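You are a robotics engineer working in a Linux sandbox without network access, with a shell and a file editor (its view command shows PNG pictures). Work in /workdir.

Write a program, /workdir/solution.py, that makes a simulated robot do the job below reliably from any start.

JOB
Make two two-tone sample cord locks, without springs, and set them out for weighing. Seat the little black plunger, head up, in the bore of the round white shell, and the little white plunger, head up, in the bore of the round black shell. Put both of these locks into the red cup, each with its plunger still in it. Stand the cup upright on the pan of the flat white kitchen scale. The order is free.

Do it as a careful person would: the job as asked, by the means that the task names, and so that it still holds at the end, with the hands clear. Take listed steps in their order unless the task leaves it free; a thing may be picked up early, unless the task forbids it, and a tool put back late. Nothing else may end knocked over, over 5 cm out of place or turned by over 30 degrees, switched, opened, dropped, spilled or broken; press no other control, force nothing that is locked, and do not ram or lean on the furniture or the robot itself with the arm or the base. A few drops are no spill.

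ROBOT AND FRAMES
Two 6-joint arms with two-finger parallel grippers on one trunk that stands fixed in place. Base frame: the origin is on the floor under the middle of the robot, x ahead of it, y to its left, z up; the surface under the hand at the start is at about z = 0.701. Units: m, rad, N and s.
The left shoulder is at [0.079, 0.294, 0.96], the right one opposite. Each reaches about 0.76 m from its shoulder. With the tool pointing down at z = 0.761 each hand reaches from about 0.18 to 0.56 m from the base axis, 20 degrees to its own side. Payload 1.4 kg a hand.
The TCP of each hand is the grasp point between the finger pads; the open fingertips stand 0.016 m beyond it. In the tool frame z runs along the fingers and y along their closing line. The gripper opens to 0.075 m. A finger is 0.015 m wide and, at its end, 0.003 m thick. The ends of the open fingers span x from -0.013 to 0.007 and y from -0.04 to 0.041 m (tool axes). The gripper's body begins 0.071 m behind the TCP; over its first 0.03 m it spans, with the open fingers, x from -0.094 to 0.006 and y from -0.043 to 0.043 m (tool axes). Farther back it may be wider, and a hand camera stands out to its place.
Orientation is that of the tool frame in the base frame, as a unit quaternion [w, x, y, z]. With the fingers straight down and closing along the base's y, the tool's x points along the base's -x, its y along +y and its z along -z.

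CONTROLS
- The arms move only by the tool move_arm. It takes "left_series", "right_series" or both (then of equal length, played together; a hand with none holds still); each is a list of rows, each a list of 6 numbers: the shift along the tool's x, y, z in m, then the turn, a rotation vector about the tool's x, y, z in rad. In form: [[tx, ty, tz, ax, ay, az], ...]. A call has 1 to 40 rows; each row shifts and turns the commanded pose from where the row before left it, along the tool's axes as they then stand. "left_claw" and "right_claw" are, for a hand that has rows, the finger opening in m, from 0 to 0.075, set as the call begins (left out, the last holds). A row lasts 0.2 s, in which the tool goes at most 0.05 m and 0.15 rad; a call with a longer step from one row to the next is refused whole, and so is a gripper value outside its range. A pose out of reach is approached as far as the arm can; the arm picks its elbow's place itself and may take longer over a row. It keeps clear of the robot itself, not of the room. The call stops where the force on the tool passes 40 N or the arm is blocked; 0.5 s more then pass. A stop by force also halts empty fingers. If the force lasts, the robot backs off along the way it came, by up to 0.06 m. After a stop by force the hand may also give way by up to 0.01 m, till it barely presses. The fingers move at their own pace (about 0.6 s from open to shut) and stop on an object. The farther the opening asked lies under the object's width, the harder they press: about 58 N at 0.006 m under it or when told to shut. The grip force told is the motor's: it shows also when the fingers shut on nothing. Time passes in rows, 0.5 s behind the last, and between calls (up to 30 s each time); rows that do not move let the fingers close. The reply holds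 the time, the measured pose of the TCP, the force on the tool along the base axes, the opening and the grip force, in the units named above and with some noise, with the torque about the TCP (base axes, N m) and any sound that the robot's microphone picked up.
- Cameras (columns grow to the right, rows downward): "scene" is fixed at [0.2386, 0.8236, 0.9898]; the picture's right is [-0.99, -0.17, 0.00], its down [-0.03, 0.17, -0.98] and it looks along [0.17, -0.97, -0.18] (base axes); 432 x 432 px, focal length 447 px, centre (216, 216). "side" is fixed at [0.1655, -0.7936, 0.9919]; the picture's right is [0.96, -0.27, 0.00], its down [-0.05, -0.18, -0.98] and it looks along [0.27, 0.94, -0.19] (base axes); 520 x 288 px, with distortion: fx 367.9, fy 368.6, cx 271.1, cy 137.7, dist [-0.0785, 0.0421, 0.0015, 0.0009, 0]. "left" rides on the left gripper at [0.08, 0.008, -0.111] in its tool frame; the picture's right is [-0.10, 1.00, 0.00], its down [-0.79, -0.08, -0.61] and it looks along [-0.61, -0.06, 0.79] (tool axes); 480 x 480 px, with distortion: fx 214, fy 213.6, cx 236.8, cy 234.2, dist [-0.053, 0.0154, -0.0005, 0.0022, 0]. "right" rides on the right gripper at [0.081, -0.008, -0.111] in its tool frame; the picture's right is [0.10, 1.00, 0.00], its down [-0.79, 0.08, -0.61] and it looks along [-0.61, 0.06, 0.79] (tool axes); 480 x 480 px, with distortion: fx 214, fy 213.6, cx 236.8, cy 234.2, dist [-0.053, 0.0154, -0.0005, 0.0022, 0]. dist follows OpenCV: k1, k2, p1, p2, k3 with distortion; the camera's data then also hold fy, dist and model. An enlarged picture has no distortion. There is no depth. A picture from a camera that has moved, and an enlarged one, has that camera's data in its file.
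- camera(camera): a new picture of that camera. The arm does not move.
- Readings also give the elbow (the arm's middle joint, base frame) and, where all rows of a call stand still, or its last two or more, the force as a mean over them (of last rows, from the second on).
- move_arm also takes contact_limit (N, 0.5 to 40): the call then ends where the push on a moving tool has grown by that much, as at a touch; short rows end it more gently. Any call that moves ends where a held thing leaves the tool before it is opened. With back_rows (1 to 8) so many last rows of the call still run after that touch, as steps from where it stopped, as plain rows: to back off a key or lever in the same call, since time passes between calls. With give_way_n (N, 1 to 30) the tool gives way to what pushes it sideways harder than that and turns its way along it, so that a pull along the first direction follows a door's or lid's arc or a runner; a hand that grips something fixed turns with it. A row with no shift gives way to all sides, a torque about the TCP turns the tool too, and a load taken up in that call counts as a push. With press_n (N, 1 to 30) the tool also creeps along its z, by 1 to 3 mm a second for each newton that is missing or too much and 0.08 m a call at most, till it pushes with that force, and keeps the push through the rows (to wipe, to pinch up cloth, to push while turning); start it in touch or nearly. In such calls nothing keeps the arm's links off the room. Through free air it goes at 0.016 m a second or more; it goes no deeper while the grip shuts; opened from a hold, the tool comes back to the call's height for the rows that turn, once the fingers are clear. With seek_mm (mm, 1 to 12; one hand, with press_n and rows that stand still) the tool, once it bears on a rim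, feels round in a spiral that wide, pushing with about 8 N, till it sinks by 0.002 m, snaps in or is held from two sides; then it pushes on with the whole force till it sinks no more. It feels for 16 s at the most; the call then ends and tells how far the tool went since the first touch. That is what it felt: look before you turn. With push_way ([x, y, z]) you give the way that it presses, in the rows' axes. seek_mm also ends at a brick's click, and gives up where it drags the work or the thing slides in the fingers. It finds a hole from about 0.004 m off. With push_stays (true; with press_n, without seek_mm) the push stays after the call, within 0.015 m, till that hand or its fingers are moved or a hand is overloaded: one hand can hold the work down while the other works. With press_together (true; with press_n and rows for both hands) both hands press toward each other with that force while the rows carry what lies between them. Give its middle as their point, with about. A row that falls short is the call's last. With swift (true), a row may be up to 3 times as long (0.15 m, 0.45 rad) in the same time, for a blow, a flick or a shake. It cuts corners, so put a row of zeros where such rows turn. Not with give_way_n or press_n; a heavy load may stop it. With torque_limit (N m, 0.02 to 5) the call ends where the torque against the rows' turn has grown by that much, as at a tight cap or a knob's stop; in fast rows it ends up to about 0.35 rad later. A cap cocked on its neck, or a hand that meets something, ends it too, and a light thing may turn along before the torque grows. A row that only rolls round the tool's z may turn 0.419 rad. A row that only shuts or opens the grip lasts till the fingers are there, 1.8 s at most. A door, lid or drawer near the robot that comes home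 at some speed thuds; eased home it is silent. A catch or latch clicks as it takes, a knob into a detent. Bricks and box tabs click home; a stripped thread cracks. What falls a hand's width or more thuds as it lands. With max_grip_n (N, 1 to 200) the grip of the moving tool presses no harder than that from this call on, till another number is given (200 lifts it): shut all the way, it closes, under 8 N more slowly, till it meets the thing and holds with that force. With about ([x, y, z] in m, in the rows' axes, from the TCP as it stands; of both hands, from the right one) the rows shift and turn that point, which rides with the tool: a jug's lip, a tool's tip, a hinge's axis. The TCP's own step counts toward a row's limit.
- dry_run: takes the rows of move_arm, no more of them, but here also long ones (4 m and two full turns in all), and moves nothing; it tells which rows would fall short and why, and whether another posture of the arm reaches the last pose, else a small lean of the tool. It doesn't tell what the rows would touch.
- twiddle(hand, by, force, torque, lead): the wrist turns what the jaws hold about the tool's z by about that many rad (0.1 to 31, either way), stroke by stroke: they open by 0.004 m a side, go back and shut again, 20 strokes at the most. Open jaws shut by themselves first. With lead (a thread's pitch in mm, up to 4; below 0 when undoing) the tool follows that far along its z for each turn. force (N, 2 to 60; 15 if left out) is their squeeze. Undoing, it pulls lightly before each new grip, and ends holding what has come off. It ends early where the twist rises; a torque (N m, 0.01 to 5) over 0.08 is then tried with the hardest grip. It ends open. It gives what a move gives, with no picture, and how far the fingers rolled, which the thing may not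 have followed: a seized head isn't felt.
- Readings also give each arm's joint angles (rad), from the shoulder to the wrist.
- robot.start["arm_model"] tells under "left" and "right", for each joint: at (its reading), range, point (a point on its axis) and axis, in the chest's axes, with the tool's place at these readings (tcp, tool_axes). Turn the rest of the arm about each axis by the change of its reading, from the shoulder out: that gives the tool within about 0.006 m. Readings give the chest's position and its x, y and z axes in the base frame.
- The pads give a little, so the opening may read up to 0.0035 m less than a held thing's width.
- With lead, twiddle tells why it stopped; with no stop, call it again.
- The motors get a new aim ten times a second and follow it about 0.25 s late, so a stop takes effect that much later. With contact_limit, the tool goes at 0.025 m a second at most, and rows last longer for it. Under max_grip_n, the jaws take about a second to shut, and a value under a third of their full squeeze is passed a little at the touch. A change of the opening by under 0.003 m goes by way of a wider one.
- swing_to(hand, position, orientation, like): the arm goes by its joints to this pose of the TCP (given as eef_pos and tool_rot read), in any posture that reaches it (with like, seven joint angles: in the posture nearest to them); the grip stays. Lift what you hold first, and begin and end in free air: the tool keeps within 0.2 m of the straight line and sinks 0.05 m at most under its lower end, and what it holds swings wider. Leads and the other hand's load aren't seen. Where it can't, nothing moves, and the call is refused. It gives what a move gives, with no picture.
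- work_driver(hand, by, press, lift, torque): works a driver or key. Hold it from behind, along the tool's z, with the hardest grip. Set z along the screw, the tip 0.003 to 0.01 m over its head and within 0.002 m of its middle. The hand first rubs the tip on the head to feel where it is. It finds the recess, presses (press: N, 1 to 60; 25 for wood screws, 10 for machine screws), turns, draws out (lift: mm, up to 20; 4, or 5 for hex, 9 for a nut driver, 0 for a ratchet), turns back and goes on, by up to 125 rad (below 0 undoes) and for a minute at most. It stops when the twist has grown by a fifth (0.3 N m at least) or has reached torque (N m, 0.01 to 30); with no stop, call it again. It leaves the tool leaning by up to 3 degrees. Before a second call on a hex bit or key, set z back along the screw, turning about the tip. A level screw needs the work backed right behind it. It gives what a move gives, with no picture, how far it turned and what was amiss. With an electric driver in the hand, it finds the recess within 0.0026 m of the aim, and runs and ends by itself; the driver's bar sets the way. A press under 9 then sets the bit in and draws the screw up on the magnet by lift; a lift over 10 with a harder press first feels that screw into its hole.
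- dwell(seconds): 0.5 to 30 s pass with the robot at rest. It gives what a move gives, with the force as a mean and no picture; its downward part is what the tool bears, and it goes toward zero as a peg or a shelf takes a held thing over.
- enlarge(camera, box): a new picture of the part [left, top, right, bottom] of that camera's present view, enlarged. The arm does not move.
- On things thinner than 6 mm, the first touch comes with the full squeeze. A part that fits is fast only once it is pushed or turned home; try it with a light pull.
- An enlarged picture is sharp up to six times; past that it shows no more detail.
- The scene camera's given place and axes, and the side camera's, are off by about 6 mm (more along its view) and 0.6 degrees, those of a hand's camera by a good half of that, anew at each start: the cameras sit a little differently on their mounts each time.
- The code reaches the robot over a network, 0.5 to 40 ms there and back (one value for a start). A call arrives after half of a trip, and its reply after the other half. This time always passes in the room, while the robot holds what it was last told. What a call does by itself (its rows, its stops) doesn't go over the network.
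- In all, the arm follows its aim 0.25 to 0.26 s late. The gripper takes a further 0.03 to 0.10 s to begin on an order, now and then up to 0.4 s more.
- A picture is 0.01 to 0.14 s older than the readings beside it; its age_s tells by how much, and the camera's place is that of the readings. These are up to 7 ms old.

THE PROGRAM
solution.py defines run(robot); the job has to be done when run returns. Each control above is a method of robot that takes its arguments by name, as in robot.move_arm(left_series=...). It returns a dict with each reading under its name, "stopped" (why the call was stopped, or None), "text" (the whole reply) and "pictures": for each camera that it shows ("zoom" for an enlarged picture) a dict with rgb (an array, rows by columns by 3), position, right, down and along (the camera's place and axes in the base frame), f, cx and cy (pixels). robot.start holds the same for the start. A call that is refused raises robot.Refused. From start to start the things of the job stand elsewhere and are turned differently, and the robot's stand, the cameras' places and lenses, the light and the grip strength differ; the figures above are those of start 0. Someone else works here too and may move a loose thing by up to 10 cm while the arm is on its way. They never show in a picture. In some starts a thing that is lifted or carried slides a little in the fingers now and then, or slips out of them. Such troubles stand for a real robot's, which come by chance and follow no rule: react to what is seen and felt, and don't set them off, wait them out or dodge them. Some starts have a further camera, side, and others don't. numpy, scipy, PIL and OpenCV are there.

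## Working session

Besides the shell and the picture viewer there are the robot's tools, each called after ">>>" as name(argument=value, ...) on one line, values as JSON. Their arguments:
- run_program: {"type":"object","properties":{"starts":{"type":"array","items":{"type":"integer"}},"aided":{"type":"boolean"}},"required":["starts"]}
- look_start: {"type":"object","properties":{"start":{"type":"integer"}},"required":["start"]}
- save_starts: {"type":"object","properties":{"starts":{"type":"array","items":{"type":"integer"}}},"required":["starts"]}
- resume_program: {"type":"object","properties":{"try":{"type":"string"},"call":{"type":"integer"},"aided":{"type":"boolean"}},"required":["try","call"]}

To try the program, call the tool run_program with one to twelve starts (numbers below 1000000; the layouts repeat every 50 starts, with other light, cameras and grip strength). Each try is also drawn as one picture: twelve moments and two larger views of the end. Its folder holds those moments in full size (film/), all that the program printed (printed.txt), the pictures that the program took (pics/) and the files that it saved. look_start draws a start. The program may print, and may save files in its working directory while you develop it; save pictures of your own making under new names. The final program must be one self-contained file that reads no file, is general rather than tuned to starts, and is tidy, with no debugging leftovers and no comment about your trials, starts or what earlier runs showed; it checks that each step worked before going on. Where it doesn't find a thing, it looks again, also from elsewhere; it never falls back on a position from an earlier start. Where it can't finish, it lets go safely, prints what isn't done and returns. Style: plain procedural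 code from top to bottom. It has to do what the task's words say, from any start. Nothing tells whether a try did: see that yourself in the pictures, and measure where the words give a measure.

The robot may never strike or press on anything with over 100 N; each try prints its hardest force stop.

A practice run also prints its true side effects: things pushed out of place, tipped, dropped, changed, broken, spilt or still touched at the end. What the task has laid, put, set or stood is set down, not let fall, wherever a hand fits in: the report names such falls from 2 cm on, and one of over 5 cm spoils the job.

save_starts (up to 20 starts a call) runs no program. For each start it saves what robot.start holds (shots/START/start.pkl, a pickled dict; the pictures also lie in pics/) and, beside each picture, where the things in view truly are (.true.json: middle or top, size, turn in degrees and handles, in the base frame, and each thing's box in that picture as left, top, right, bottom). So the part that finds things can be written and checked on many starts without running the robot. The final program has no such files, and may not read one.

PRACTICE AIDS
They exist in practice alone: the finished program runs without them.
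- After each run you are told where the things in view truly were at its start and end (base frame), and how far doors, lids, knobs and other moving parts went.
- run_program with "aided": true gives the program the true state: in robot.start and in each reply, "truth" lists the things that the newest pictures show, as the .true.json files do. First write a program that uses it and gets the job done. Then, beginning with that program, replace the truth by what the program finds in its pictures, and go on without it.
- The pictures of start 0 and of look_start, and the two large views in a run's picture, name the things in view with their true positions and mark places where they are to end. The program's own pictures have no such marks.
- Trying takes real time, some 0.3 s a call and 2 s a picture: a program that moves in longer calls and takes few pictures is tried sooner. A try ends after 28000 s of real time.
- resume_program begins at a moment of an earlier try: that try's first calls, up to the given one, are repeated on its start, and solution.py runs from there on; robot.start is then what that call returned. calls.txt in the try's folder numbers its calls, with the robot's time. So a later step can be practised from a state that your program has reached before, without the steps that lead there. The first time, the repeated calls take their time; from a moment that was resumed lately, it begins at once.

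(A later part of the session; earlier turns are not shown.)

View /workdir/view/a.png

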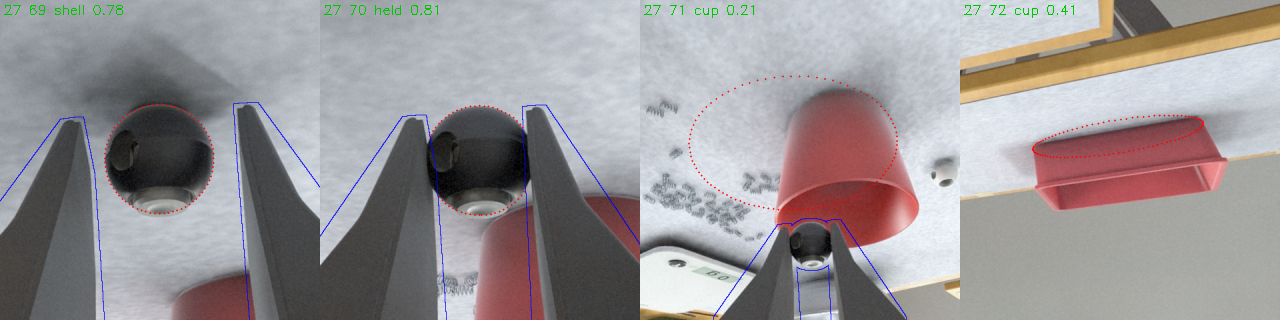

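```bash
cd /workdir/dev; wc -l src/*; cat src/10_kin.py src/15_dbg.py src/20_move.py
```

```text
  123 src/10_kin.py
   29 src/15_dbg.py
  156 src/20_move.py
  188 src/30_fit.py
  112 src/40_look.py
  167 src/50_scene.py
  185 src/55_measure.py
  149 src/60_plan.py
  143 src/65_search.py
  366 src/70_parts.py
  227 src/75_cup.py
   72 src/80_run.py
 1917 total
import cv2
import numpy as np
from scipy import ndimage
from scipy.optimize import least_squares
from scipy.spatial.transform import Rotation

HANDS = ("left", "right")
JOINTS = [0, 1, 3, 4, 5, 6]  # the six joints that move, among the seven that are read
STIFFNESS = np.array([80.0, 80.0, 80.0, 10.0, 10.0, 10.0])  # of the joints' motors, N m / rad
UP = np.array([0.0, 0.0, 1.0])
TIP = 0.016  # the fingertips' place along the tool's z

OTHER = {"black": "white", "white": "black"}
PARTS = [(kind, tone) for kind in ("shell", "plunger") for tone in OTHER]

TABLE = 0.701
CUP, CUP_HEIGHT = 0.0405, 0.065  # radius and height of the rim
BOWL, BOWL_HEIGHT = 0.1, 0.065
BOX_HEIGHT = 0.078
SCALE_LENGTH, SCALE_WIDTH, SCALE_HEIGHT = 0.22, 0.17, 0.018
BUTTON = np.array([-0.085, -0.057])  # the tare button, ahead of and left of the scale's middle


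# ---------------------------------------------------------------- geometry

def unit(v):
    return v / np.linalg.norm(v)


def turn(rotvec):
    return cv2.Rodrigues(np.asarray(rotvec, float))[0]


def turn_vector(matrix):
    return Rotation.from_matrix(matrix).as_rotvec()


def wrap(angle):
    return (angle + np.pi) % (2 * np.pi) - np.pi


def half_wrap(angle):
    """The least turn between two lines."""
    return wrap(2 * angle) / 2


def heading(yaw):
    return np.array([np.cos(yaw), np.sin(yaw), 0.0])


def tool_axes(yaw, tilt=0.0, roll=0.0):
    """Fingers down, camera looking toward yaw; tilt leans the fingers that way, roll sideways."""
    return turn([0, 0, yaw]) @ turn([roll, 0, 0]) @ turn([0, -tilt, 0]) @ np.diag([-1.0, 1.0, -1.0])


# ---------------------------------------------------------------- kinematics

def make_arm(start, hand):
    model = start["arm_model"][hand]
    chest = np.array(start["chest position"])
    axes = np.array(model["axis"])[JOINTS]
    at = np.array(model["at"])[JOINTS]
    return {
        "hand": hand,
        "at": at,
        "range": np.array(model["range"])[JOINTS],
        "points": np.array(model["point"])[JOINTS] + chest,
        "axes": axes / np.linalg.norm(axes, axis=1, keepdims=True),
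        "tcp": np.array(model["tcp"]) + chest,
        "tool": Rotation.from_matrix(np.array(model["tool_axes"]).T).as_matrix(),
        "offset": np.zeros(6),  # how far the joints truly stand from where they are read
        "q": at.copy(),  # the joint angles
        "aim": at.copy(),  # where the motors are believed to aim
        "band": np.array([3.8, 13.5, 5.0, 4.5, 5.0, 4.5]) * 1e-3,  # lag of a sliding joint
        "opening": start[hand + "_opening"],
        "held": None,  # what the hand holds: its name, and its middle and axis in the tool's frame
        "failed": [],  # stances in which something went wrong
        "measured": False,
        "parked": False,
    }


def forward(arm, q):
    """The TCP's place and axes, and the Jacobian, at joint angles q."""
    rot, shift, points, axes = np.eye(3), np.zeros(3), [], []
    for point, axis, angle in zip(arm["points"], arm["axes"], q - arm["at"]):
        points.append(rot @ point + shift)
        axes.append(rot @ axis)
        step = turn(axis * angle)
        shift = shift + rot @ (point - step @ point)
        rot = rot @ step
    place = rot @ arm["tcp"] + shift
    axes = np.array(axes)
    return place, rot @ arm["tool"], np.vstack([np.cross(axes, place - np.array(points)).T, axes.T])


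def inverse(arm, place, axes, seed=None, margin=0.03):
    """Joint angles for a pose of the TCP, or None if it is out of reach."""
    if seed is None:
        away = place - arm["points"][0]
        bearing = np.arctan2(away[1], away[0])
        sign = arm["axes"][0][2]
        twist = wrap(np.arctan2(axes[1, 1], axes[0, 1]) - np.pi / 2 - bearing)
        seed = np.array([sign * bearing, 0.7, 1.6, 0.6, 1.57, -sign * twist])
    q = np.array(seed, float)
    for _ in range(30):
        p, rot, jacobian = forward(arm, q)
        error = np.r_[place - p, cv2.Rodrigues(axes @ rot.T)[0].ravel()]
        if np.abs(error).max() < 2e-5:
            low, high = arm["range"].T + arm["offset"]
            return q if np.all(q > low + margin) and np.all(q < high - margin) and q[2] > 0.55 else None
        step = np.linalg.solve(jacobian.T @ jacobian + 1e-5 * np.eye(6), jacobian.T @ error)
        q += step * min(1.0, 0.4 / np.abs(step).max())
    return None


def read_joints(arm, reply):
    """The joint angles, refined by the finer reading of the TCP."""
    read = np.array(reply[arm["hand"] + "_joint angles"])[JOINTS]
    place, _, jacobian = forward(arm, read)
    system = np.vstack([jacobian[:3] / 1.2e-4, np.eye(6) / 3e-4])
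    target = np.r_[(np.array(reply[arm["hand"] + "_eef_pos"]) - place) / 1.2e-4, np.zeros(6)]
    return read + np.linalg.lstsq(system, target, rcond=None)[0] + arm["offset"]
import pickle, time
np.set_printoptions(linewidth=200,suppress=True,precision=2)
TRACE=[]
def trace(kind,picture,curves):
    at,_=outline_in_picture(picture,curves)
    at=at[in_sight(picture,at)]
    if TRACE and TRACE[-1]['picture']['rgb'] is picture['rgb']: TRACE[-1]['at']=np.vstack([TRACE[-1]['at'],at]);TRACE[-1]['kind']+=' '+kind
    else: TRACE.append(dict(kind=kind,picture={k:v for k,v in picture.items() if k not in("field","channels")},at=at))
def dump():
    pickle.dump(TRACE,open('trace.pkl','wb'))
def log(job,*a):
    print('%5.1f #%d'%(job['reply']['clock'],len(TRACE)-1),*[('%.3f'%x if isinstance(x,float) else x) for x in a],file=open('log.txt','a'))
def truth(job,arm,label=''):
    if 'truth' not in job['robot'].start: return
    T=order(job,'camera',camera=arm['hand'])['truth']
    log(job,'  TRUTH',label,*['%s%s/%s'%(t['name'].split()[-1][:2],np.round(np.array(t['centre'])*1000).astype(int).tolist(),t['tilt']) for t in T if t['name'] in('cord lock plunger','cord lock shell','red cup for rejects')])
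JOB=[None];CAP=520
def log_reply(job,reply):
    JOB[0]=job
    if job['reply']['clock']>CAP: raise TimeoutError('CAP')
    if reply.get("stopped") or "out of reach" in reply["text"]: log(job, "  STOP", reply["stopped"], [l[-90:] for l in reply["text"].split("\n") if "reach" in l])
    h=[l for l in reply['text'].split('\n') if 'heard' in l]
    if h: log(job,'  '+h[0])
def rel(job,arm,yaw):
    if 'truth' not in job['robot'].start: return ''
    T=order(job,'camera',camera=arm['hand'])['truth'];P=held_place(arm) if arm['held'] else stance(arm)[:3]
    f=lambda n:min((t for t in T if t['name']==n),key=lambda t:np.linalg.norm(t['centre']-P),default=dict(centre=[0,0,0],tilt=-1,yaw=0))
    a,b=f('cord lock plunger'),f('cord lock shell');d=1000*(np.array(a['centre'])-b['centre'])@tool_axes(yaw)
    return 'T[%.0f %.0f %.0f] t %d %d d%d'%(*d,a['tilt'],b['tilt'],(a.get('yaw',0)-b.get('yaw',0)+180)%360-180)


# ---------------------------------------------------------------- moving

def pose(arm):
    return forward(arm, arm["q"])[:2]


def stance_of(place, axes):
    """The fingertips' place and the tool's yaw, tilt and roll, as six numbers."""
    yaw, roll, pitch = Rotation.from_matrix(axes @ np.diag([-1.0, 1.0, -1.0])).as_euler("ZXY")
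    return np.r_[place + TIP * axes[:, 2], yaw, -pitch, roll]


def stance(arm):
    return stance_of(*pose(arm))


def stance_pose(target):
    axes = tool_axes(*target[3:])
    return target[:3] - TIP * axes[:, 2], axes


def shifted(target, shift):
    return target + np.r_[shift, 0, 0, 0]


def rows_between(arm, aims):
    """Rows that take the commanded pose through these sets of joint angles."""
    rows, (place, axes, _) = [], forward(arm, aims[0] - arm["offset"])
    for aim in aims[1:]:
        next_place, next_axes, _ = forward(arm, aim - arm["offset"])
        row = np.r_[axes.T @ (next_place - place), turn_vector(axes.T @ next_axes)]
        parts = int(np.ceil(max(np.linalg.norm(row[:3]) / 0.047, np.linalg.norm(row[3:]) / 0.145, 1e-9)))
        for part in range(parts):
            shift = turn(row[3:] * part / parts).T @ row[:3]
            rows.append([float(x) for x in np.r_[shift, row[3:]] / parts])
        place, axes = next_place, next_axes
    return rows


def order(job, control, **arguments):
    """Calls one of the robot's controls, and notes whether a latch was heard to snap."""
    reply = getattr(job["robot"], control)(**arguments)
    job["snapped"] |= any("heard" in line and "snap" in line for line in reply["text"].splitlines())
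    log_reply(job, reply)
    return reply


def take_readings(job, arm, reply):
    job["reply"] = reply
    arm.update(q=read_joints(arm, reply), opening=reply[arm["hand"] + "_opening"], parked=False)


def believed_aim(arm, before, aims):
    """Where the motors really aim after a move through free air, as told by the joints that slid."""
    q, band, expected, way_gone = arm["q"], arm["band"], before, np.zeros(6)
    for aim in aims:
        step = np.clip(expected, aim - band, aim + band) - expected
        expected, way_gone = expected + step, way_gone + np.abs(step)
    unplanned = np.where(np.abs(q - before) > 0.0035, q + np.sign(q - before) * band, np.clip(aims[-1], q - band, q + band))
    return np.where(way_gone > 0.0035, aims[-1] + q - expected, unplanned)


def play(job, arm, aims, claw=None, free=True, **options):
    """Sends the motors through these aims, and tells whether they got there."""
    hand, before = arm["hand"], arm["q"]
    rows = rows_between(arm, [arm["aim"]] + list(aims))
    if claw is not None:
        options[hand + "_claw"] = float(claw)
    for first in range(0, len(rows), 40):
        reply = order(job, "move_arm", **{hand + "_series": rows[first:first + 40]}, **options)
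        if reply["stopped"]:
            break
    take_readings(job, arm, reply)
    if reply["stopped"] or "out of reach" in reply["text"]:
        arm["aim"] = arm["q"].copy()
        return False
    arm["aim"] = believed_aim(arm, before, aims) if free else aims[-1]
    return True


def follow(job, arm, path, **options):
    """Takes the joints along a path, leading each by its lag so that it ends where it should."""
    aims, last, lead = [], arm["q"], np.zeros(6)
    for q in path:
        step = q - last
        lead = np.where(np.abs(step) > 0.0012, np.sign(step) * arm["band"], lead)
        aims.append(q + lead)
        last = q
    return play(job, arm, aims, **options)


def glide(arm, targets, stride=0.03):
    """Joint angles along straight ways from stance to stance, or None if out of reach."""
    path, q, last = [], arm["q"], stance(arm)
    for target in targets:
        step = target - last
        count = int(np.ceil(max(np.linalg.norm(step[:3]) / stride, np.linalg.norm(step[3:]) / 0.11, 1e-9)))
        for share in np.arange(1, count + 1) / count:
            q = inverse(arm, *stance_pose(last + share * step), q, 0.0)
            if q is None:
                return None
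            path.append(q)
        last = target
    return path


def go(job, arm, *targets, stride=0.03, **options):
    path = glide(arm, targets, stride)
    return path is not None and follow(job, arm, path, **options)


def sweep(arm, start, end):
    """Joint angles along the straight way in joint space."""
    (p0, r0, _), (p1, r1, _) = forward(arm, start), forward(arm, end)
    count = max(np.linalg.norm(p1 - p0) / 0.035, np.linalg.norm(turn_vector(r0.T @ r1)) / 0.11, np.abs(end - start).max() / 0.15)
    count = int(np.ceil(count + 1e-9))
    return [start + (end - start) * step / count for step in range(1, count + 1)]


def stand_still(job, arm, rows, **options):
    """Rows without a step, for the fingers to move or for the arm's own pressing and seeking."""
    take_readings(job, arm, order(job, "move_arm", **{arm["hand"] + "_series": [[0.0] * 6] * rows}, **options))


def bear_down(job, arm, up, force):
    """Leans straight down on what the tool touches, which the soft wrist would not do by itself."""
    lean = forward(arm, arm["q"])[2][:3].T @ (-force * up) / STIFFNESS
    lean += np.clip(lean, -arm["band"], arm["band"])
    play(job, arm, [arm["q"] + share * lean for share in (0.2, 0.4, 0.6, 0.8, 1.0, 1.0, 1.0)], free=False)


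def let_off(job, arm):
    """Takes the push off what the tool touches."""
    play(job, arm, [(arm["aim"] + arm["q"]) / 2, arm["q"]], free=False)


def press_down(job, arm, up, force, rows, **options):
    """Creeps down until the tool bears on something."""
    stand_still(job, arm, rows, press_n=force, push_way=[float(x) for x in -up @ pose(arm)[1]], **options)
    arm["aim"] = np.clip(arm["aim"], arm["q"] - arm["band"], arm["q"] + arm["band"])


def open_fingers(job, arm, opening):
    stand_still(job, arm, 4, **{arm["hand"] + "_claw": opening})
    arm["held"] = None


def shut_fingers(job, arm, force):
    """Shuts the fingers until they press, and tells how far apart they stay."""
    for _ in range(3):
        stand_still(job, arm, 6, max_grip_n=force, **{arm["hand"] + "_claw": 0.0})
        if job["reply"][arm["hand"] + "_grip_force"] > 0.6 * force:
            break
    return arm["opening"]
```

```bash
cd /workdir/dev; cat src/30_fit.py src/40_look.py
```

```text
# ---------------------------------------------------------------- fitting parts in enlarged pictures
# Places and directions in this section are in the camera's own frame.

BALL = 0.0095  # a shell is a ball of this radius,
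BALL_BELOW, BALL_ABOVE = 0.0082, 0.0076  # cut off so far below and above its middle,
BORE = 0.0054  # with a bore of this radius
HOLE, HOLE_AT = 0.0033, 0.0011  # its cord hole's radius, and its height over the middle
PEG, PEG_HEIGHT = 0.00477, 0.0152  # a plunger's radius and height,
HEAD, SKIRT_AT, HEAD_AT = 0.00492, 0.0026, 0.0141  # its head's radius, and the heights of its two widest edges
SEATED = 0.0088  # how far from the shell's middle the head's edge of a seated plunger lies


def camera_axes(picture):
    axes = np.column_stack([picture["right"], picture["down"], picture["along"]])
    u, _, vt = np.linalg.svd(axes)
    return u @ vt


def pixels(picture, points):
    return points[..., :2] / points[..., 2:] * picture["f"] + [picture["cx"], picture["cy"]]


def ray(picture, pixel):
    return np.array([(pixel[0] - picture["cx"]) / picture["f"], (pixel[1] - picture["cy"]) / picture["f"], 1.0])


def edge_channels(picture):
    """Brightness and warmth of colour, scaled so that their edges count alike."""
    if "channels" not in picture:
        red, green, blue = np.moveaxis(picture["rgb"].astype(np.float32), -1, 0)
        grey = 0.3 * red + 0.5 * green + 0.2 * blue
        warmth = 3.0 * (0.5 * (red + green) - blue * np.median((red + green + 1) / (2 * blue + 1)))
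        picture["channels"] = np.dstack([cv2.GaussianBlur(grey, (0, 0), 0.8), cv2.GaussianBlur(warmth, (0, 0), 1.3)])
    return picture["channels"]


def ring(middle, axis, radius, angles, toward):
    """Points and tangents of a circle; angle 0 lies on the side of the direction toward."""
    first = unit(toward - axis * (toward @ axis))
    second = np.cross(axis, first)
    cos, sin = np.cos(angles)[:, None], np.sin(angles)[:, None]
    return middle + radius * (cos * first + sin * second), cos * second - sin * first


def shell_outline(middle, axis, bore=False):
    """The curves that a shell shows: its limb and, if asked, the edge of its bore."""
    view, distance = unit(middle), np.linalg.norm(middle)
    limb_middle = middle - view * BALL ** 2 / distance
    limb_radius = BALL * np.sqrt(1 - (BALL / distance) ** 2)
    circle = np.linspace(0, 2 * np.pi, 150, endpoint=False)
    curves = [ring(limb_middle, view, limb_radius, circle, np.array([0.0, 1.0, 0.0]))]
    if bore:
        curves.append(ring(middle + BALL_ABOVE * axis, axis, BORE, circle[::2], -view))
    return curves


def plunger_outline(middle, axis):
    """The curves that a plunger shows: the near edge of its skirt, its sides and the far edge of its head."""
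    foot = middle - PEG_HEIGHT / 2 * axis
    if foot @ axis > 0:
        skirt_way = foot
    else:
        skirt_way = -foot
    limit = np.arccos(min(0.9, 1.3 * PEG / np.linalg.norm(np.cross(foot, axis))))
    curves = [ring(foot + SKIRT_AT * axis, axis, PEG, np.linspace(-limit, limit, 40), skirt_way),
              ring(foot + HEAD_AT * axis, axis, HEAD, np.linspace(limit, 2 * np.pi - limit, 50), skirt_way)]
    heights = np.linspace(SKIRT_AT, HEAD_AT - 0.002, 12)[:, None]
    for flank in ring(foot, axis, PEG, np.array([-limit, limit]), -foot)[0]:
        curves.append((flank + heights * axis, np.tile(axis, (len(heights), 1))))
    return curves


def leaned(axis, angles):
    """An axis turned by two small angles."""
    first = unit(np.cross(axis, [1.0, 0.0, 0.0]))
    return unit(axis + angles[0] * first + angles[1] * np.cross(axis, first))


def outline_in_picture(picture, curves):
    points, tangents = (np.vstack(part) for part in zip(*curves))
    at = pixels(picture, points)
    along = pixels(picture, points + 1e-4 * tangents) - at
    along /= np.linalg.norm(along, axis=1, keepdims=True) + 1e-12
    return at, along[:, ::-1] * [1, -1]


def edge_offsets(channels, at, normals, reach):
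    """How far along each normal the nearest clear edge lies, and how strong it is."""
    steps = np.arange(-reach - 1, reach + 1.01, 0.5)
    profile = 0
    for slide in (-2.0, -1.0, 0.0, 1.0, 2.0):
        spots = (at + slide * normals[:, ::-1] * [1, -1])[:, None] + steps[:, None] * normals[:, None]
        spots = spots.astype(np.float32)
        profile = profile + cv2.remap(channels, spots[..., 0], spots[..., 1], cv2.INTER_CUBIC, borderMode=cv2.BORDER_REPLICATE) / 5
    slope = np.linalg.norm(profile[:, 2:] - profile[:, :-2], axis=2)
    slope *= ((profile[:, 1:-1, 0] + 5) / (profile[..., 0].mean(axis=1, keepdims=True) + 5)) ** 2.5  # dark things look shrunk
    steps = steps[1:-1]
    peaks = (slope[:, 1:-1] >= slope[:, :-2]) & (slope[:, 1:-1] > slope[:, 2:])
    score = peaks * np.sqrt(slope[:, 1:-1]) * np.exp(-0.5 * (steps[1:-1] / (0.8 * reach)) ** 2)
    best, rows = score.argmax(axis=1) + 1, np.arange(len(at))
    before, top, after = slope[rows, best - 1], slope[rows, best], slope[rows, best + 1]
    offsets = steps[best] + 0.25 * np.clip((after - before) / np.maximum(2 * top - before - after, 1e-6), -1, 1)
    return offsets, np.where(score.max(axis=1) > 0, top, 0.0)


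def in_sight(picture, at):
    """Which of these pixels lie in the picture and aren't hidden."""
    across, down = np.clip(np.round(at).astype(int), 0, 479).T
    return np.all((at > 3) & (at < 476), axis=1) & picture["open"][down, across]


def fit_outline(picture, outline, start, spread, reaches=(6, 4, 3, 2, 2)):
    """Moves an outline's parameters onto the edges. Returns them and how well it fits, from 0 to 1."""
    values, spread = np.array(start, float), np.array(spread, float)
    for reach in reaches:
        at, normals = outline_in_picture(picture, outline(values))
        offsets, strength = edge_offsets(edge_channels(picture), at, normals, reach)
        seen = in_sight(picture, at)
        trust = seen * np.clip((strength - 1.0) / 4.0, 0, 1)
        slopes = np.column_stack([((outline_in_picture(picture, outline(values + step))[0] - at) * normals).sum(axis=1) / step.sum()
                                  for step in np.diag(spread * 1e-3)])
        change = np.zeros(len(values))
        for width in np.geomspace(reach, 0.25 * reach, 6):
            miss = offsets - slopes @ change
            weight = trust / (1 + (miss / width) ** 2) ** 2
            normal = slopes.T @ (weight[:, None] * slopes) + np.diag(0.5 / spread ** 2)
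            change = np.linalg.solve(normal, slopes.T @ (weight * offsets) + 0.5 * (start - values) / spread ** 2)
        values = values + change
    share = (trust * (np.abs(miss) < 0.8)).sum() / max(seen.sum(), 0.3 * len(seen))
    return values, (share + agreement(picture, outline(values))) / 2


def edge_field(dx, dy, seen, clear, blur):
    """Edges as doubled directions; those that are stronger than clear count little more for it."""
    scale = seen / ((dx ** 2 + dy ** 2).sum(axis=2) + clear ** 2)
    return [cv2.GaussianBlur(np.float32(part.sum(axis=2) * scale), (0, 0), blur) for part in (dx ** 2 - dy ** 2, 2 * dx * dy)]


def doubled(normals):
    return normals[..., 0] ** 2 - normals[..., 1] ** 2, 2 * normals[..., 0] * normals[..., 1]


def picture_field(picture):
    if "field" not in picture:
        dy, dx = np.gradient(cv2.GaussianBlur(edge_channels(picture), (0, 0), 1.2), axis=(0, 1))
        picture["field"] = np.dstack(edge_field(dx, dy, picture["open"], 2.0, 1.3))
    return picture["field"]


def agreement(picture, curves):
    """How well the picture's edges run along an outline, from 0 to 1."""
    at, normals = outline_in_picture(picture, curves)
    seen = in_sight(picture, at)
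    across, down = np.round(at[seen]).astype(int).T
    return (picture_field(picture)[down, across] * np.column_stack(doubled(normals[seen]))).sum() / max(seen.sum(), 0.3 * len(seen))


def best_shifts(picture, curves, reach, count):
    """The shifts in the picture, up to reach, at which an outline lies best on edges."""
    at, normals = outline_in_picture(picture, curves)
    field = picture_field(picture)
    total = np.zeros((2 * reach + 1, 2 * reach + 1), np.float32)
    for (u, v), (nx, ny) in list(zip(np.round(at).astype(int), normals))[::2]:
        left, top = max(u - reach, 0), max(v - reach, 0)
        patch = field[top:max(v + reach + 1, 0), left:max(u + reach + 1, 0)] @ np.float32([nx * nx - ny * ny, 2 * nx * ny])
        total[top - v + reach:, left - u + reach:][:patch.shape[0], :patch.shape[1]] += patch
    shifts = []
    for _ in range(count):
        v, u = np.unravel_index(total.argmax(), total.shape)
        shifts.append(np.array([u - reach, v - reach], float))
        total[max(v - 6, 0):v + 7, max(u - 6, 0):u + 7] = -np.inf
    return shifts


def find_outline(picture, shape, guess, reach, sizes=(1.0, 0.955, 1.045, 0.91, 1.09)):
    """Finds a shape, a function of its place, within reach (m) of a guess. Returns the place and the share that fits."""
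    best = (guess, 0.0)
    spread = [0.01, 0.01, 0.01 if len(sizes) > 1 else 0.0001]
    for size in sizes:
        place = guess * size
        for shift in best_shifts(picture, shape(place), int(reach * picture["f"] / place[2]), 2):
            start = ray(picture, pixels(picture, place) + shift) * place[2]
            best = max(best, fit_outline(picture, shape, start, spread), key=lambda found: found[1])
        if best[1] > 0.75:
            break
    return best


# ---------------------------------------------------------------- looking with a hand's camera

FINGER = np.array([[0.006, 0.0, TIP], [0.006, 0.003, TIP], [-0.006, 0.0, TIP], [-0.006, 0.003, TIP],
                   [0.007, 0.0, -0.01], [0.007, 0.007, -0.01], [-0.027, 0.0, -0.01], [-0.027, 0.007, -0.01],
                   [0.007, 0.0, -0.044], [0.007, 0.02, -0.044], [-0.07, 0.0, -0.044], [-0.07, 0.02, -0.044]])


def mount_camera(arm, picture):
    """Notes the lens of the hand's camera and how it sits on the tool."""
    place, axes = pose(arm)
    arm["lens"] = picture
    arm["eye"] = axes.T @ (picture["position"] - place)
    arm["eye_axes"] = axes.T @ camera_axes(picture)


def camera_pose(arm, q=None):
    place, axes, _ = forward(arm, arm["q"] if q is None else q)
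    return place + axes @ arm["eye"], axes @ arm["eye_axes"]


def tool_to_camera(arm, points):
    return (points - arm["eye"]) @ arm["eye_axes"]


def lens_matrix(picture):
    return np.array([[picture["f"], 0, picture["cx"]], [0, picture.get("fy", picture["f"]), picture["cy"]], [0, 0, 1]])


def lens_pixels(picture, points):
    """Where points in the camera's frame show in a whole picture."""
    flat = np.asarray(points, float).reshape(-1, 1, 3)
    return cv2.projectPoints(flat, np.zeros(3), np.zeros(3), lens_matrix(picture), picture.get("dist"))[0][:, 0]


def enlarged(job, arm, box):
    picture = order(job, "enlarge", camera=arm["hand"], box=box)["pictures"]["zoom"]
    picture["eye"], picture["axes"] = camera_pose(arm)
    picture["open"] = ~finger_cover(arm, picture)
    return picture


def close_up(job, arm, point, size=80):
    """An enlarged picture round a point in the camera's frame."""
    left, top = np.clip(np.round(lens_pixels(arm["lens"], point)[0] - size / 2), 0, 480 - size)
    return enlarged(job, arm, [int(left), int(top), int(left) + size, int(top) + size])


def wide_view(job, arm):
    picture = hide_held(arm, enlarged(job, arm, [0, 0, 480, 480]))
    picture["open"][295:] = False  # the gripper's body
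    picture["open"] = ndimage.binary_erosion(picture["open"], iterations=3 if arm["measured"] else 9)
    return picture


def in_camera(picture, place):
    return (place - picture["eye"]) @ picture["axes"]


def in_room(picture, point):
    return picture["eye"] + picture["axes"] @ point


def hull_mask(picture, at, margin=4):
    mask = np.zeros(picture["rgb"].shape[:2], np.uint8)
    cv2.fillConvexPoly(mask, cv2.convexHull(np.round(at).astype(np.int32)), 1)
    return cv2.dilate(mask, np.ones((2 * margin + 1,) * 2, np.uint8)) > 0


def hide_held(arm, picture):
    """Marks what lies behind a held part as hidden."""
    if arm["held"] and arm["held"]["name"] in PARTS:
        shape = plunger_outline if arm["held"]["name"][0] == "plunger" else shell_outline
        curves = shape(tool_to_camera(arm, arm["held"]["middle"]), arm["held"]["axis"] @ arm["eye_axes"])
        picture["open"] &= ~hull_mask(picture, outline_in_picture(picture, curves)[0])
    return picture


def finger_cover(arm, picture):
    """The pixels that lie behind the fingers."""
    corners = FINGER + [0, arm["opening"] / 2, 0]
    return np.any([hull_mask(picture, pixels(picture, tool_to_camera(arm, corners * [1, side, 1]))) for side in (-1, 1)], axis=0)


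def find_fingertips(arm, picture):
    """How far the fingertips' front corners are from where they should be, in the camera's frame, or None."""
    expected = tool_to_camera(arm, np.array([[0.006, side * (arm["opening"] / 2 + 0.0016), TIP] for side in (-1, 1)]))
    across = unit(np.diff(pixels(picture, expected), axis=0)[0])
    down = np.array([-across[1], across[0]])
    grey = cv2.GaussianBlur(picture["rgb"].astype(np.float32).mean(axis=2), (0, 0), 0.8)
    rays = []
    for corner in pixels(picture, expected):
        rows, columns = np.mgrid[:grey.shape[0], :grey.shape[1]]
        along = (columns - corner[0]) * down[0] + (rows - corner[1]) * down[1]
        aside = (columns - corner[0]) * across[0] + (rows - corner[1]) * across[1]
        window = (np.abs(aside) < 85) & (along > -90) & (along < 130)
        dark, bright = np.percentile(grey[window], [5, 70])
        labels, count = ndimage.label(window & (grey < (dark + bright) / 2))
        if count == 0 or bright < 1.8 * dark:
            return None
        finger = labels == 1 + np.argmax(ndimage.sum(along > 110, labels, np.arange(1, count + 1)))
        end = np.sort(along[finger])[min(25, finger.sum() - 1)]
        stub = finger & (along > end + 4) & (along < end + 14)
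        if abs(end) > 80 or not 180 < stub.sum() < 420:
            return None
        rays.append(ray(picture, corner + end * down + aside[stub].mean() * across))
    scale = np.linalg.norm(expected[1] - expected[0]) / np.linalg.norm(rays[1] - rays[0])
    middle = (rays[0] + rays[1]) / 2 * scale
    return middle - expected.mean(axis=0)
```

```bash
cd /workdir/dev; cat src/50_scene.py src/55_measure.py
```

```text
# ---------------------------------------------------------------- finding things in wide pictures

CELL = 0.002
CORNER = np.array([0.1, -0.5])
GRID = CORNER + CELL * np.stack(np.mgrid[:400, :500], axis=-1)


def top_view(picture, height):
    """A wide picture's colours (as logarithms) on a level plane, and which cells it shows."""
    local = in_camera(picture, np.dstack([GRID, np.full(GRID.shape[:2], TABLE + height)]))
    local[..., 2] = np.maximum(local[..., 2], 1e-3)
    across, down = np.moveaxis(pixels(picture, local).astype(np.float32), -1, 0)
    rgb = cv2.GaussianBlur(picture["rgb"].astype(np.float32), (0, 0), 0.5)
    colour = cv2.remap(rgb, across, down, cv2.INTER_LINEAR, borderMode=cv2.BORDER_REPLICATE)
    seen = cv2.remap(picture["open"].astype(np.uint8), across, down, cv2.INTER_NEAREST) > 0
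    return cv2.GaussianBlur(np.log(colour + 4), (0, 0), 0.6), seen


def shades(colour):
    """Brightness, warmth and redness."""
    red, green, blue = np.moveaxis(colour, -1, 0)
    return (red + green + blue) / 3, (red + green) / 2 - blue, red - green


def disc(radius):
    size = 2 * int(round(radius / CELL)) + 1
    return cv2.getStructuringElement(cv2.MORPH_ELLIPSE, (size, size))


def mean_within(values, radius):
    return cv2.filter2D(values.astype(np.float32), -1, disc(radius) / np.float32(disc(radius).sum()))


def greyish(colour, seen):
    """The cells that are light and grey, as the mat is."""
    light, warmth, redness = shades(colour)
    grey = seen & (np.abs(warmth) < 0.35) & (np.abs(redness) < 0.25)
    return grey & (light > np.percentile(light[grey], 90) - 0.8) if grey.any() else grey


def bare_mat(picture):
    """The cells that show smooth, light grey ground."""
    colour, seen = top_view(picture, 0.0)
    return greyish(colour, seen) & (np.hypot(*np.gradient(cv2.GaussianBlur(shades(colour)[0], (0, 0), 0.8))) < 0.035)


def small_blobs(picture, tone, height=0.008):
    """Small black or white things on grey ground, as (clearness, place), the clearest first."""
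    colour, seen = top_view(picture, height)
    light, warmth, redness = shades(colour)
    grey = ndimage.binary_erosion(greyish(colour, seen))
    if not grey.any():
        return []
    if tone == "black":
        usable = ndimage.binary_erosion(seen & (np.abs(warmth) < 0.45) & (np.abs(redness) < 0.3))
        level = -cv2.GaussianBlur(light, (0, 0), 0.8) / 0.55
    else:
        plain = seen & (np.abs(warmth - np.median(warmth[grey])) < 0.25) & (np.abs(redness - np.median(redness[grey])) < 0.2)
        usable = ndimage.binary_erosion(plain, iterations=2) & (cv2.morphologyEx(np.uint8(grey), cv2.MORPH_CLOSE, disc(0.01)) > 0)
        weight = usable * np.exp(light)
        level = cv2.GaussianBlur(warmth * weight, (0, 0), 1.2) / (cv2.GaussianBlur(weight, (0, 0), 1.2) + 1e-6) / 0.02
    peaks = usable & (level == cv2.dilate(np.where(usable, level, -np.inf).astype(np.float32), disc(0.004)))
    angles = np.linspace(0, 2 * np.pi, 24, endpoint=False)
    around = np.round(11 * np.column_stack([np.cos(angles), np.sin(angles)])).astype(int)
    blobs = []
    for cell in np.argwhere(peaks[12:-12, 12:-12]) + 12:
        spots = tuple((cell + around).T)
        ground = level[spots][grey[spots] & usable[spots]]
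        rise = level[tuple(cell)] - np.percentile(ground, 85) if len(ground) >= 8 else 0.0
        if rise > 1:
            near = np.s_[cell[0] - 10:cell[0] + 11, cell[1] - 10:cell[1] + 11]
            labels, _ = ndimage.label((level[near] > level[tuple(cell)] - 0.5 * rise) & usable[near])
            blob = labels == labels[10, 10]
            if 5 < blob.sum() < 170:
                blobs.append((min(rise, 3) * (len(ground) / seen[spots].sum()) ** 1.3, np.r_[GRID[near][blob].mean(axis=0), TABLE + height]))
    blobs.sort(key=lambda blob: -blob[0])
    return [blob for index, blob in enumerate(blobs) if all(np.linalg.norm(blob[1] - other[1]) > 0.012 for other in blobs[:index])]


def best_cell(score):
    cell = np.unravel_index(score.argmax(), score.shape)
    return float(score[cell]), GRID[cell]


def spot_bowl(picture):
    """How clearly the steel bowl's rim shows, and its middle."""
    colour, seen = top_view(picture, BOWL_HEIGHT)
    _, warmth, redness = shades(colour)
    likely = (mean_within(seen & (redness < -0.4), 0.09) < 0.01) & (mean_within(seen & (warmth > 0.4), 0.07) > 0.05)
    offsets = CELL * np.stack(np.mgrid[-60:61, -60:61], axis=-1)
    distance = np.linalg.norm(offsets, axis=2) + 1e-9
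    field, found = edge_field(*np.gradient(colour, axis=(0, 1)), seen, 0.04, 1.0), []
    for radius in BOWL * np.arange(0.88, 1.1, 0.025):
        rim = np.exp(-0.5 * ((distance - radius) / CELL) ** 2)
        kernels = [np.float32(part * rim / rim.sum()) for part in doubled(offsets / distance[..., None])]
        score = sum(cv2.filter2D(part, -1, kernel, borderType=cv2.BORDER_CONSTANT) for part, kernel in zip(field, kernels))
        found.append(best_cell(score * likely) + (radius,))
    return max(found, key=lambda match: match[0])


def spot_box(picture):
    """Places on which the blue box stands."""
    inside = True
    for height in (0.0, BOX_HEIGHT):
        colour, seen = top_view(picture, height)
        _, warmth, redness = shades(colour)
        blue = cv2.morphologyEx(np.uint8(seen & (redness < -0.5) & (warmth < -0.3)), cv2.MORPH_OPEN, disc(0.004)) > 0
        labels, count = ndimage.label(ndimage.binary_dilation(blue, iterations=15))
        hull = np.zeros(blue.shape, np.uint8)
        if count:
            largest = 1 + np.argmax(ndimage.sum(blue, labels, np.arange(1, count + 1)))
            cv2.fillConvexPoly(hull, cv2.convexHull(np.int32(np.argwhere(blue & (labels == largest))[:, ::-1])), 1)
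        inside = inside & (hull > 0)
    return GRID[::5, ::5][inside[::5, ::5]]


def spot_cups(picture):
    """The middles of red things of the cup's size that stand on the mat, the likeliest first."""
    colour, seen = top_view(picture, CUP_HEIGHT)
    _, warmth, redness = shades(colour)
    red = ndimage.binary_fill_holes(seen & (redness > 0.45) & (redness > 0.9 * warmth))
    grey = greyish(colour, seen)
    labels, count = ndimage.label(red)
    depth = ndimage.distance_transform_edt(red) * CELL
    cups = []
    for label in range(1, count + 1):
        blob = labels == label
        radius, middle = best_cell(depth * blob)
        if 0.5 * CUP < radius < 1.3 * CUP and blob.sum() * CELL ** 2 < 9 * CUP ** 2:
            around = ndimage.binary_dilation(blob, iterations=10) & ~blob & seen
            cups.append((grey[around].mean() - abs(radius / CUP - 1), np.r_[middle, TABLE + CUP_HEIGHT]))
    return sorted((cup for cup in cups if cup[0] > 0), key=lambda cup: -cup[0])


def rectangle(length, width, count):
    """Points and normals along the straight sides of a rectangle round the origin."""
    points, normals = [], []
    for normal in np.array([[1, 0], [0, 1], [-1, 0], [0, -1]]):
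        side = normal[::-1] * np.linspace(-0.42, 0.42, count)[:, None] + normal / 2
        points.append(side * [length, width])
        normals.append(np.tile(normal, (count, 1)))
    return np.vstack(points), np.vstack(normals)


def spot_scale(picture):
    """How clearly the scale shows, its middle, and the heading from its display to its pan.

    Each black spot is tried as the tare button, with the scale's edges and its grey display round it."""
    colour, seen = top_view(picture, SCALE_HEIGHT)
    field, light = edge_field(*np.gradient(colour, axis=(0, 1)), seen, 0.04, 1.5), shades(colour)[0]
    body, display = rectangle(SCALE_LENGTH, SCALE_WIDTH, 24), rectangle(0.024, 0.06, 10)
    points = np.vstack([body[0] - BUTTON, display[0] - [0, BUTTON[1]]])
    normals = np.vstack([body[1], display[1]])
    frames = np.array([display[0] + gap * display[1] - [0, BUTTON[1]] for gap in (-0.005, 0.006)])
    sizes = np.array([[along, across] for along in (0.92, 0.96, 1.0, 1.04, 1.08) for across in (0.94, 1.0, 1.06)])
    best = (0.0, None, 0.0)
    for _, button in small_blobs(picture, "black", SCALE_HEIGHT)[:12]:
        for yaw in np.arange(-np.pi, np.pi, 0.035):
            flat = turn([0, 0, yaw])[:2, :2]
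            at = lambda values, spots: ndimage.map_coordinates(values, np.moveaxis((button[:2] + spots @ flat.T - CORNER) / CELL, -1, 0), order=0)
            inside, outside = at(light, frames)
            if np.mean((outside - inside > 0.08) & (outside - inside < 0.8)) > 0.5:
                edges = sum(at(part, points * sizes[:, None]) * weights for part, weights in zip(field, doubled(normals @ flat.T)))
                best = max(best, (edges.mean(axis=1).max(), button - np.r_[flat @ BUTTON, 0], yaw), key=lambda match: match[0])
    return best


# ---------------------------------------------------------------- measuring things from near by

def samples(picture, at):
    """Brightness at those of these pixels that are in sight."""
    at = at[in_sight(picture, at)]
    return ndimage.map_coordinates(edge_channels(picture)[..., 0], at.T[::-1], order=1) if len(at) else np.zeros(1)


def tone_of(picture, part):
    """Whether a part is black or white, against the ground round it."""
    middle, axis = in_camera(picture, part["place"]), part["up"] @ picture["axes"]
    ground = np.median(samples(picture, pixels(picture, ring(middle, unit(middle), 0.016, np.arange(0, 6.28, 0.1), axis)[0])))
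    radius, reach = (0.8 * BALL, 2.2) if part["kind"] == "shell" else (0.003, np.pi)
    own = np.percentile(samples(picture, pixels(picture, ring(middle, unit(middle), radius, np.linspace(-reach, reach, 40), -axis)[0])), 65)
    part["ratio"] = own / ground  # DBG
    return "black" if own < 0.5 * ground else "white"


def measure_shell(picture, guess, reach, bare):
    """A shell near a guess: its middle and, of a bare one, its axis."""
    axis = UP @ picture["axes"]
    middle, share = find_outline(picture, lambda place: shell_outline(place, axis), in_camera(picture, guess), reach)
    if share < 0.55:
        trace("no shell %.2f" % share, picture, shell_outline(middle, axis))
        return None
    if bare:
        outline = lambda v: shell_outline(v[:3], leaned(axis, v[3:]), True)
        values, share = fit_outline(picture, outline, np.r_[middle, 0, 0], [0.01] * 3 + [0.07] * 2)
        middle, axis = values[:3], leaned(axis, values[3:])
    trace("shell %.2f" % share, picture, shell_outline(middle, axis, bare))
    return {"kind": "shell", "place": in_room(picture, middle), "up": picture["axes"] @ axis, "share": share}


def measure_plunger(picture, guess, reach):
    """A plunger near a guess: its middle and its axis."""
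    axis = UP @ picture["axes"]
    middle, _ = find_outline(picture, lambda place: plunger_outline(place, axis), in_camera(picture, guess), reach)
    outline = lambda v: plunger_outline(v[:3], leaned(axis, v[3:]))
    values, share = fit_outline(picture, outline, np.r_[middle, 0, 0], [0.01] * 3 + [0.07] * 2)
    trace("plunger %.2f" % share, picture, outline(values))
    if share < 0.6:
        return None
    return {"kind": "plunger", "place": in_room(picture, values[:3]), "up": picture["axes"] @ leaned(axis, values[3:]), "share": share}


CLEAR = 0.002  # by how much edge the heading of a cord hole has to beat the next best


def hole_lines(kind):
    """The lines round one end of a part's cord hole, which runs along x, and how far each may face away and still show."""
    if kind == "shell":
        y, z = HOLE * np.cos(np.linspace(0, 2 * np.pi, 48)), HOLE_AT + HOLE * np.sin(np.linspace(0, 2 * np.pi, 48))
        return [(np.column_stack([np.sqrt(BALL ** 2 - y ** 2 - z ** 2), y, z]), 0.15)]
    arch, jamb = np.linspace(0, np.pi, 24), np.linspace(-0.0026, 0.0018, 10, endpoint=False)
    y, z = 0.0031 * np.r_[np.ones(10), np.cos(arch), -np.ones(10)], np.r_[jamb, 0.0018 + 0.0038 * np.sin(arch), jamb[::-1]]
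    barb = np.array([[0.0044, 0.0015, -0.0044], [0.0059, 0.0015, -0.0044], [0.0059, -0.0015, -0.0044], [0.0044, -0.0015, -0.0044]])
    return [(np.column_stack([np.sqrt(PEG ** 2 - y ** 2), y, z]), 0.0), (np.linspace(barb[:-1], barb[1:], 8, axis=1).reshape(-1, 3), 0.3)]


def edge_support(picture, line, shown):
    """Along how many pixels of a line's shown points an edge runs, less a share of those where none does."""
    at = pixels(picture, line)
    steps = np.gradient(at, axis=0)
    seen = shown & in_sight(picture, at)
    across, down = np.round(at[seen]).astype(int).T
    lengths = np.linalg.norm(steps[seen], axis=1)
    normals = steps[seen][:, ::-1] * [1, -1] / lengths[:, None]
    return ((picture_field(picture)[down, across] * np.column_stack(doubled(normals))).sum(axis=1) - 0.37) @ lengths


def measure_hole(picture, kind, middle, axis):
    """How clearly a part's cord hole shows, and its heading."""
    limb, yaws, scores = shell_outline(middle, axis)[0][0], np.radians(np.arange(0, 360, 3)), []
    for yaw in yaws:
        across = unit(np.cross(axis, heading(yaw) @ picture["axes"]))
        frame, score = np.array([np.cross(across, axis), across, axis]), 0.0
        for line, slack in hole_lines(kind):
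            outward = line * [1, 1, kind == "shell"]
            score += edge_support(picture, middle + line @ frame, outward @ frame @ unit(middle) < slack * np.linalg.norm(outward, axis=1))
        if kind == "shell":  # the hole cuts a piece out of the limb
            x, y, z = frame @ (limb - middle).T
            score -= edge_support(picture, limb, (x > 0) & (np.hypot(y, z - HOLE_AT) < HOLE))
        scores.append(score * middle[2] / picture["f"])
    scores = np.reshape(scores, (2, -1)).sum(axis=0)
    yaw = yaws[scores.argmax()]
    return scores.max() - scores[np.abs(half_wrap(yaws[:len(scores)] - yaw)) > 0.3].max(), yaw


def colourless(picture, middle):
    """Whether the thing at this place is black, grey or white."""
    at = pixels(picture, ring(middle, unit(middle), 0.003, np.arange(0, 6.28, 0.2), UP)[0])
    across, down = np.clip(np.round(at).astype(int), 0, 479).T
    _, warmth, redness = np.median(shades(np.log(picture["rgb"][down, across] + 8.0)), axis=1)
    return abs(warmth) < 0.27 and abs(redness) < 0.2


def look_at(job, arm, place):
    eye, axes = camera_pose(arm)
    return hide_held(arm, close_up(job, arm, (place - eye) @ axes))


def examine(job, arm, place):
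    """Takes a close look at a blob, and tells which part it is."""
    picture = look_at(job, arm, place)
    part = measure_shell(picture, place, 0.007, False) or measure_plunger(picture, place, 0.005)
    if part is None or abs(part["place"][2] - place[2]) > 0.025 or not colourless(picture, in_camera(picture, part["place"])):
        return None
    near = np.linalg.norm(part["place"] - picture["eye"]) < 0.28
    return part | {"tone": tone_of(picture, part), "near": arm["hand"] if near else None, "clearness": 0.0, "hole": 0.0}


def look_again(job, arm, part, reach=0.006):
    """Measures a part anew where it was just seen, and the heading of its cord hole where that shows."""
    picture = look_at(job, arm, part["place"])
    if part["kind"] == "shell":
        found = measure_shell(picture, part["place"], reach, job["stages"][part["tone"]] == "apart")
    else:
        found = measure_plunger(picture, part["place"], reach)
    if found is None:
        return False
    clearness, hole = measure_hole(picture, part["kind"], in_camera(picture, found["place"]), found["up"] @ picture["axes"])
    log(job, "    hole", part["kind"], round(1000 * clearness, 1), round(57.3 * hole), "rel", round(57.3 * half_wrap(hole - stance(arm)[3])))
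    if clearness > min(CLEAR, part["clearness"]):
        found.update(clearness=clearness, hole=hole)
    part.update(found)
    return True


def measure_held(job, arm):
    """Measures anew where a held part sits between the fingers and, of a plunger, how it leans and is turned."""
    held = arm["held"]
    picture = close_up(job, arm, tool_to_camera(arm, held["middle"]))
    shape = plunger_outline if held["name"][0] == "plunger" else shell_outline
    axis = lambda lean: turn([0, lean, 0]) @ held["axis"]
    outline = lambda v: shape(tool_to_camera(arm, v[:3]), axis(v[3]) @ arm["eye_axes"])
    guess, fits = tool_to_camera(arm, held["middle"]), []
    for shift in [np.zeros(2)] + best_shifts(picture, outline(np.r_[held["middle"], 0.0]), 40, 3):
        start = arm["eye"] + arm["eye_axes"] @ ray(picture, pixels(picture, guess) + shift) * guess[2]
        fits.append(fit_outline(picture, outline, np.r_[start, 0.0], [0.001, 0.001, 0.001, 0.07], (5, 4, 3, 2, 2)))
    values, share = max(fits, key=lambda fit: fit[1] - 20 * np.linalg.norm(fit[0][:3] - held["middle"]))
    trace("held %.2f" % share, picture, outline(values))
    log(job, "  held", held["middle"] * 1000, values * [1000, 1000, 1000, 57], share)
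    if share < 0.55:
        return False
    clearness, hole = measure_hole(picture, held["name"][0], tool_to_camera(arm, values[:3]), axis(values[3]) @ arm["eye_axes"])
    log(job, "    held hole", round(1000 * clearness, 1), round(57.3 * half_wrap(hole - stance(arm)[3])), "was", round(57.3 * half_wrap(held["hole"])))
    held.update(middle=values[:3], axis=axis(values[3]) if abs(values[3]) > 0.09 else held["axis"])
    if clearness > CLEAR:
        held["hole"] = hole - stance(arm)[3]
    return True


def measure_cup(job, arm, guess):
    """The middle of the cup's rim and its axis, or None."""
    eye, axes = camera_pose(arm)
    middle, axis = (guess - eye) @ axes, UP @ axes
    size = int(np.clip(3.2 * CUP * arm["lens"]["f"] * np.linalg.norm(middle) / middle[2] ** 2, 80, 400))
    picture = hide_held(arm, close_up(job, arm, middle, size))
    rim = lambda place, axis: [ring(place, axis, CUP, np.linspace(0, 2 * np.pi, 200, endpoint=False), -place)]
    middle, _ = find_outline(picture, lambda place: rim(place, axis), middle, 0.012, (1.0, 0.96, 1.04, 0.92, 1.08))
    outline = lambda v: rim(v[:3], leaned(axis, v[3:]))
    values, share = fit_outline(picture, outline, np.r_[middle, 0, 0], [0.01] * 3 + [0.05] * 2, (14, 10, 6, 4, 3, 2))
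    trace("cup %.2f" % share, picture, outline(values))
    return {"place": in_room(picture, values[:3]), "up": axes @ leaned(axis, values[3:]), "share": share} if share > 0.35 else None


def locks_in_cup(picture, middle):
    """The locks that show round a point over the cup's floor, each by its head of the other tone: their shells' tones and places."""
    spots = 0.0005 * np.mgrid[-56:57, -56:57, :1].reshape(3, -1).T
    spots = spots[np.linalg.norm(spots, axis=1) < 0.028]
    green = np.log(cv2.GaussianBlur(picture["rgb"][..., 1].astype(np.float32), (0, 0), 1.5) + 5)
    ways = np.array([heading(angle) for angle in np.arange(16) * np.pi / 8])
    at = lambda radius: pixels(picture, in_camera(picture, middle + spots[:, None] + radius * ways))
    head, shell = (ndimage.map_coordinates(green, at(radius).T[::-1], order=1, mode="nearest") for radius in (0.0036, 0.0064))
    locks = {}
    for tone, contrast, least in (("black", head - shell, 0.5), ("white", shell - head, 0.2)):
        score = np.percentile(contrast, 20, axis=0)
        for other in locks.values():
            score[np.linalg.norm(spots - other, axis=1) < 0.0135] = 0
        log(JOB[0], "  in cup", tone, float(score.max()), spots[score.argmax()] * 1000)
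        if score.max() > least:
            locks[tone] = spots[score.argmax()]
    return locks
```

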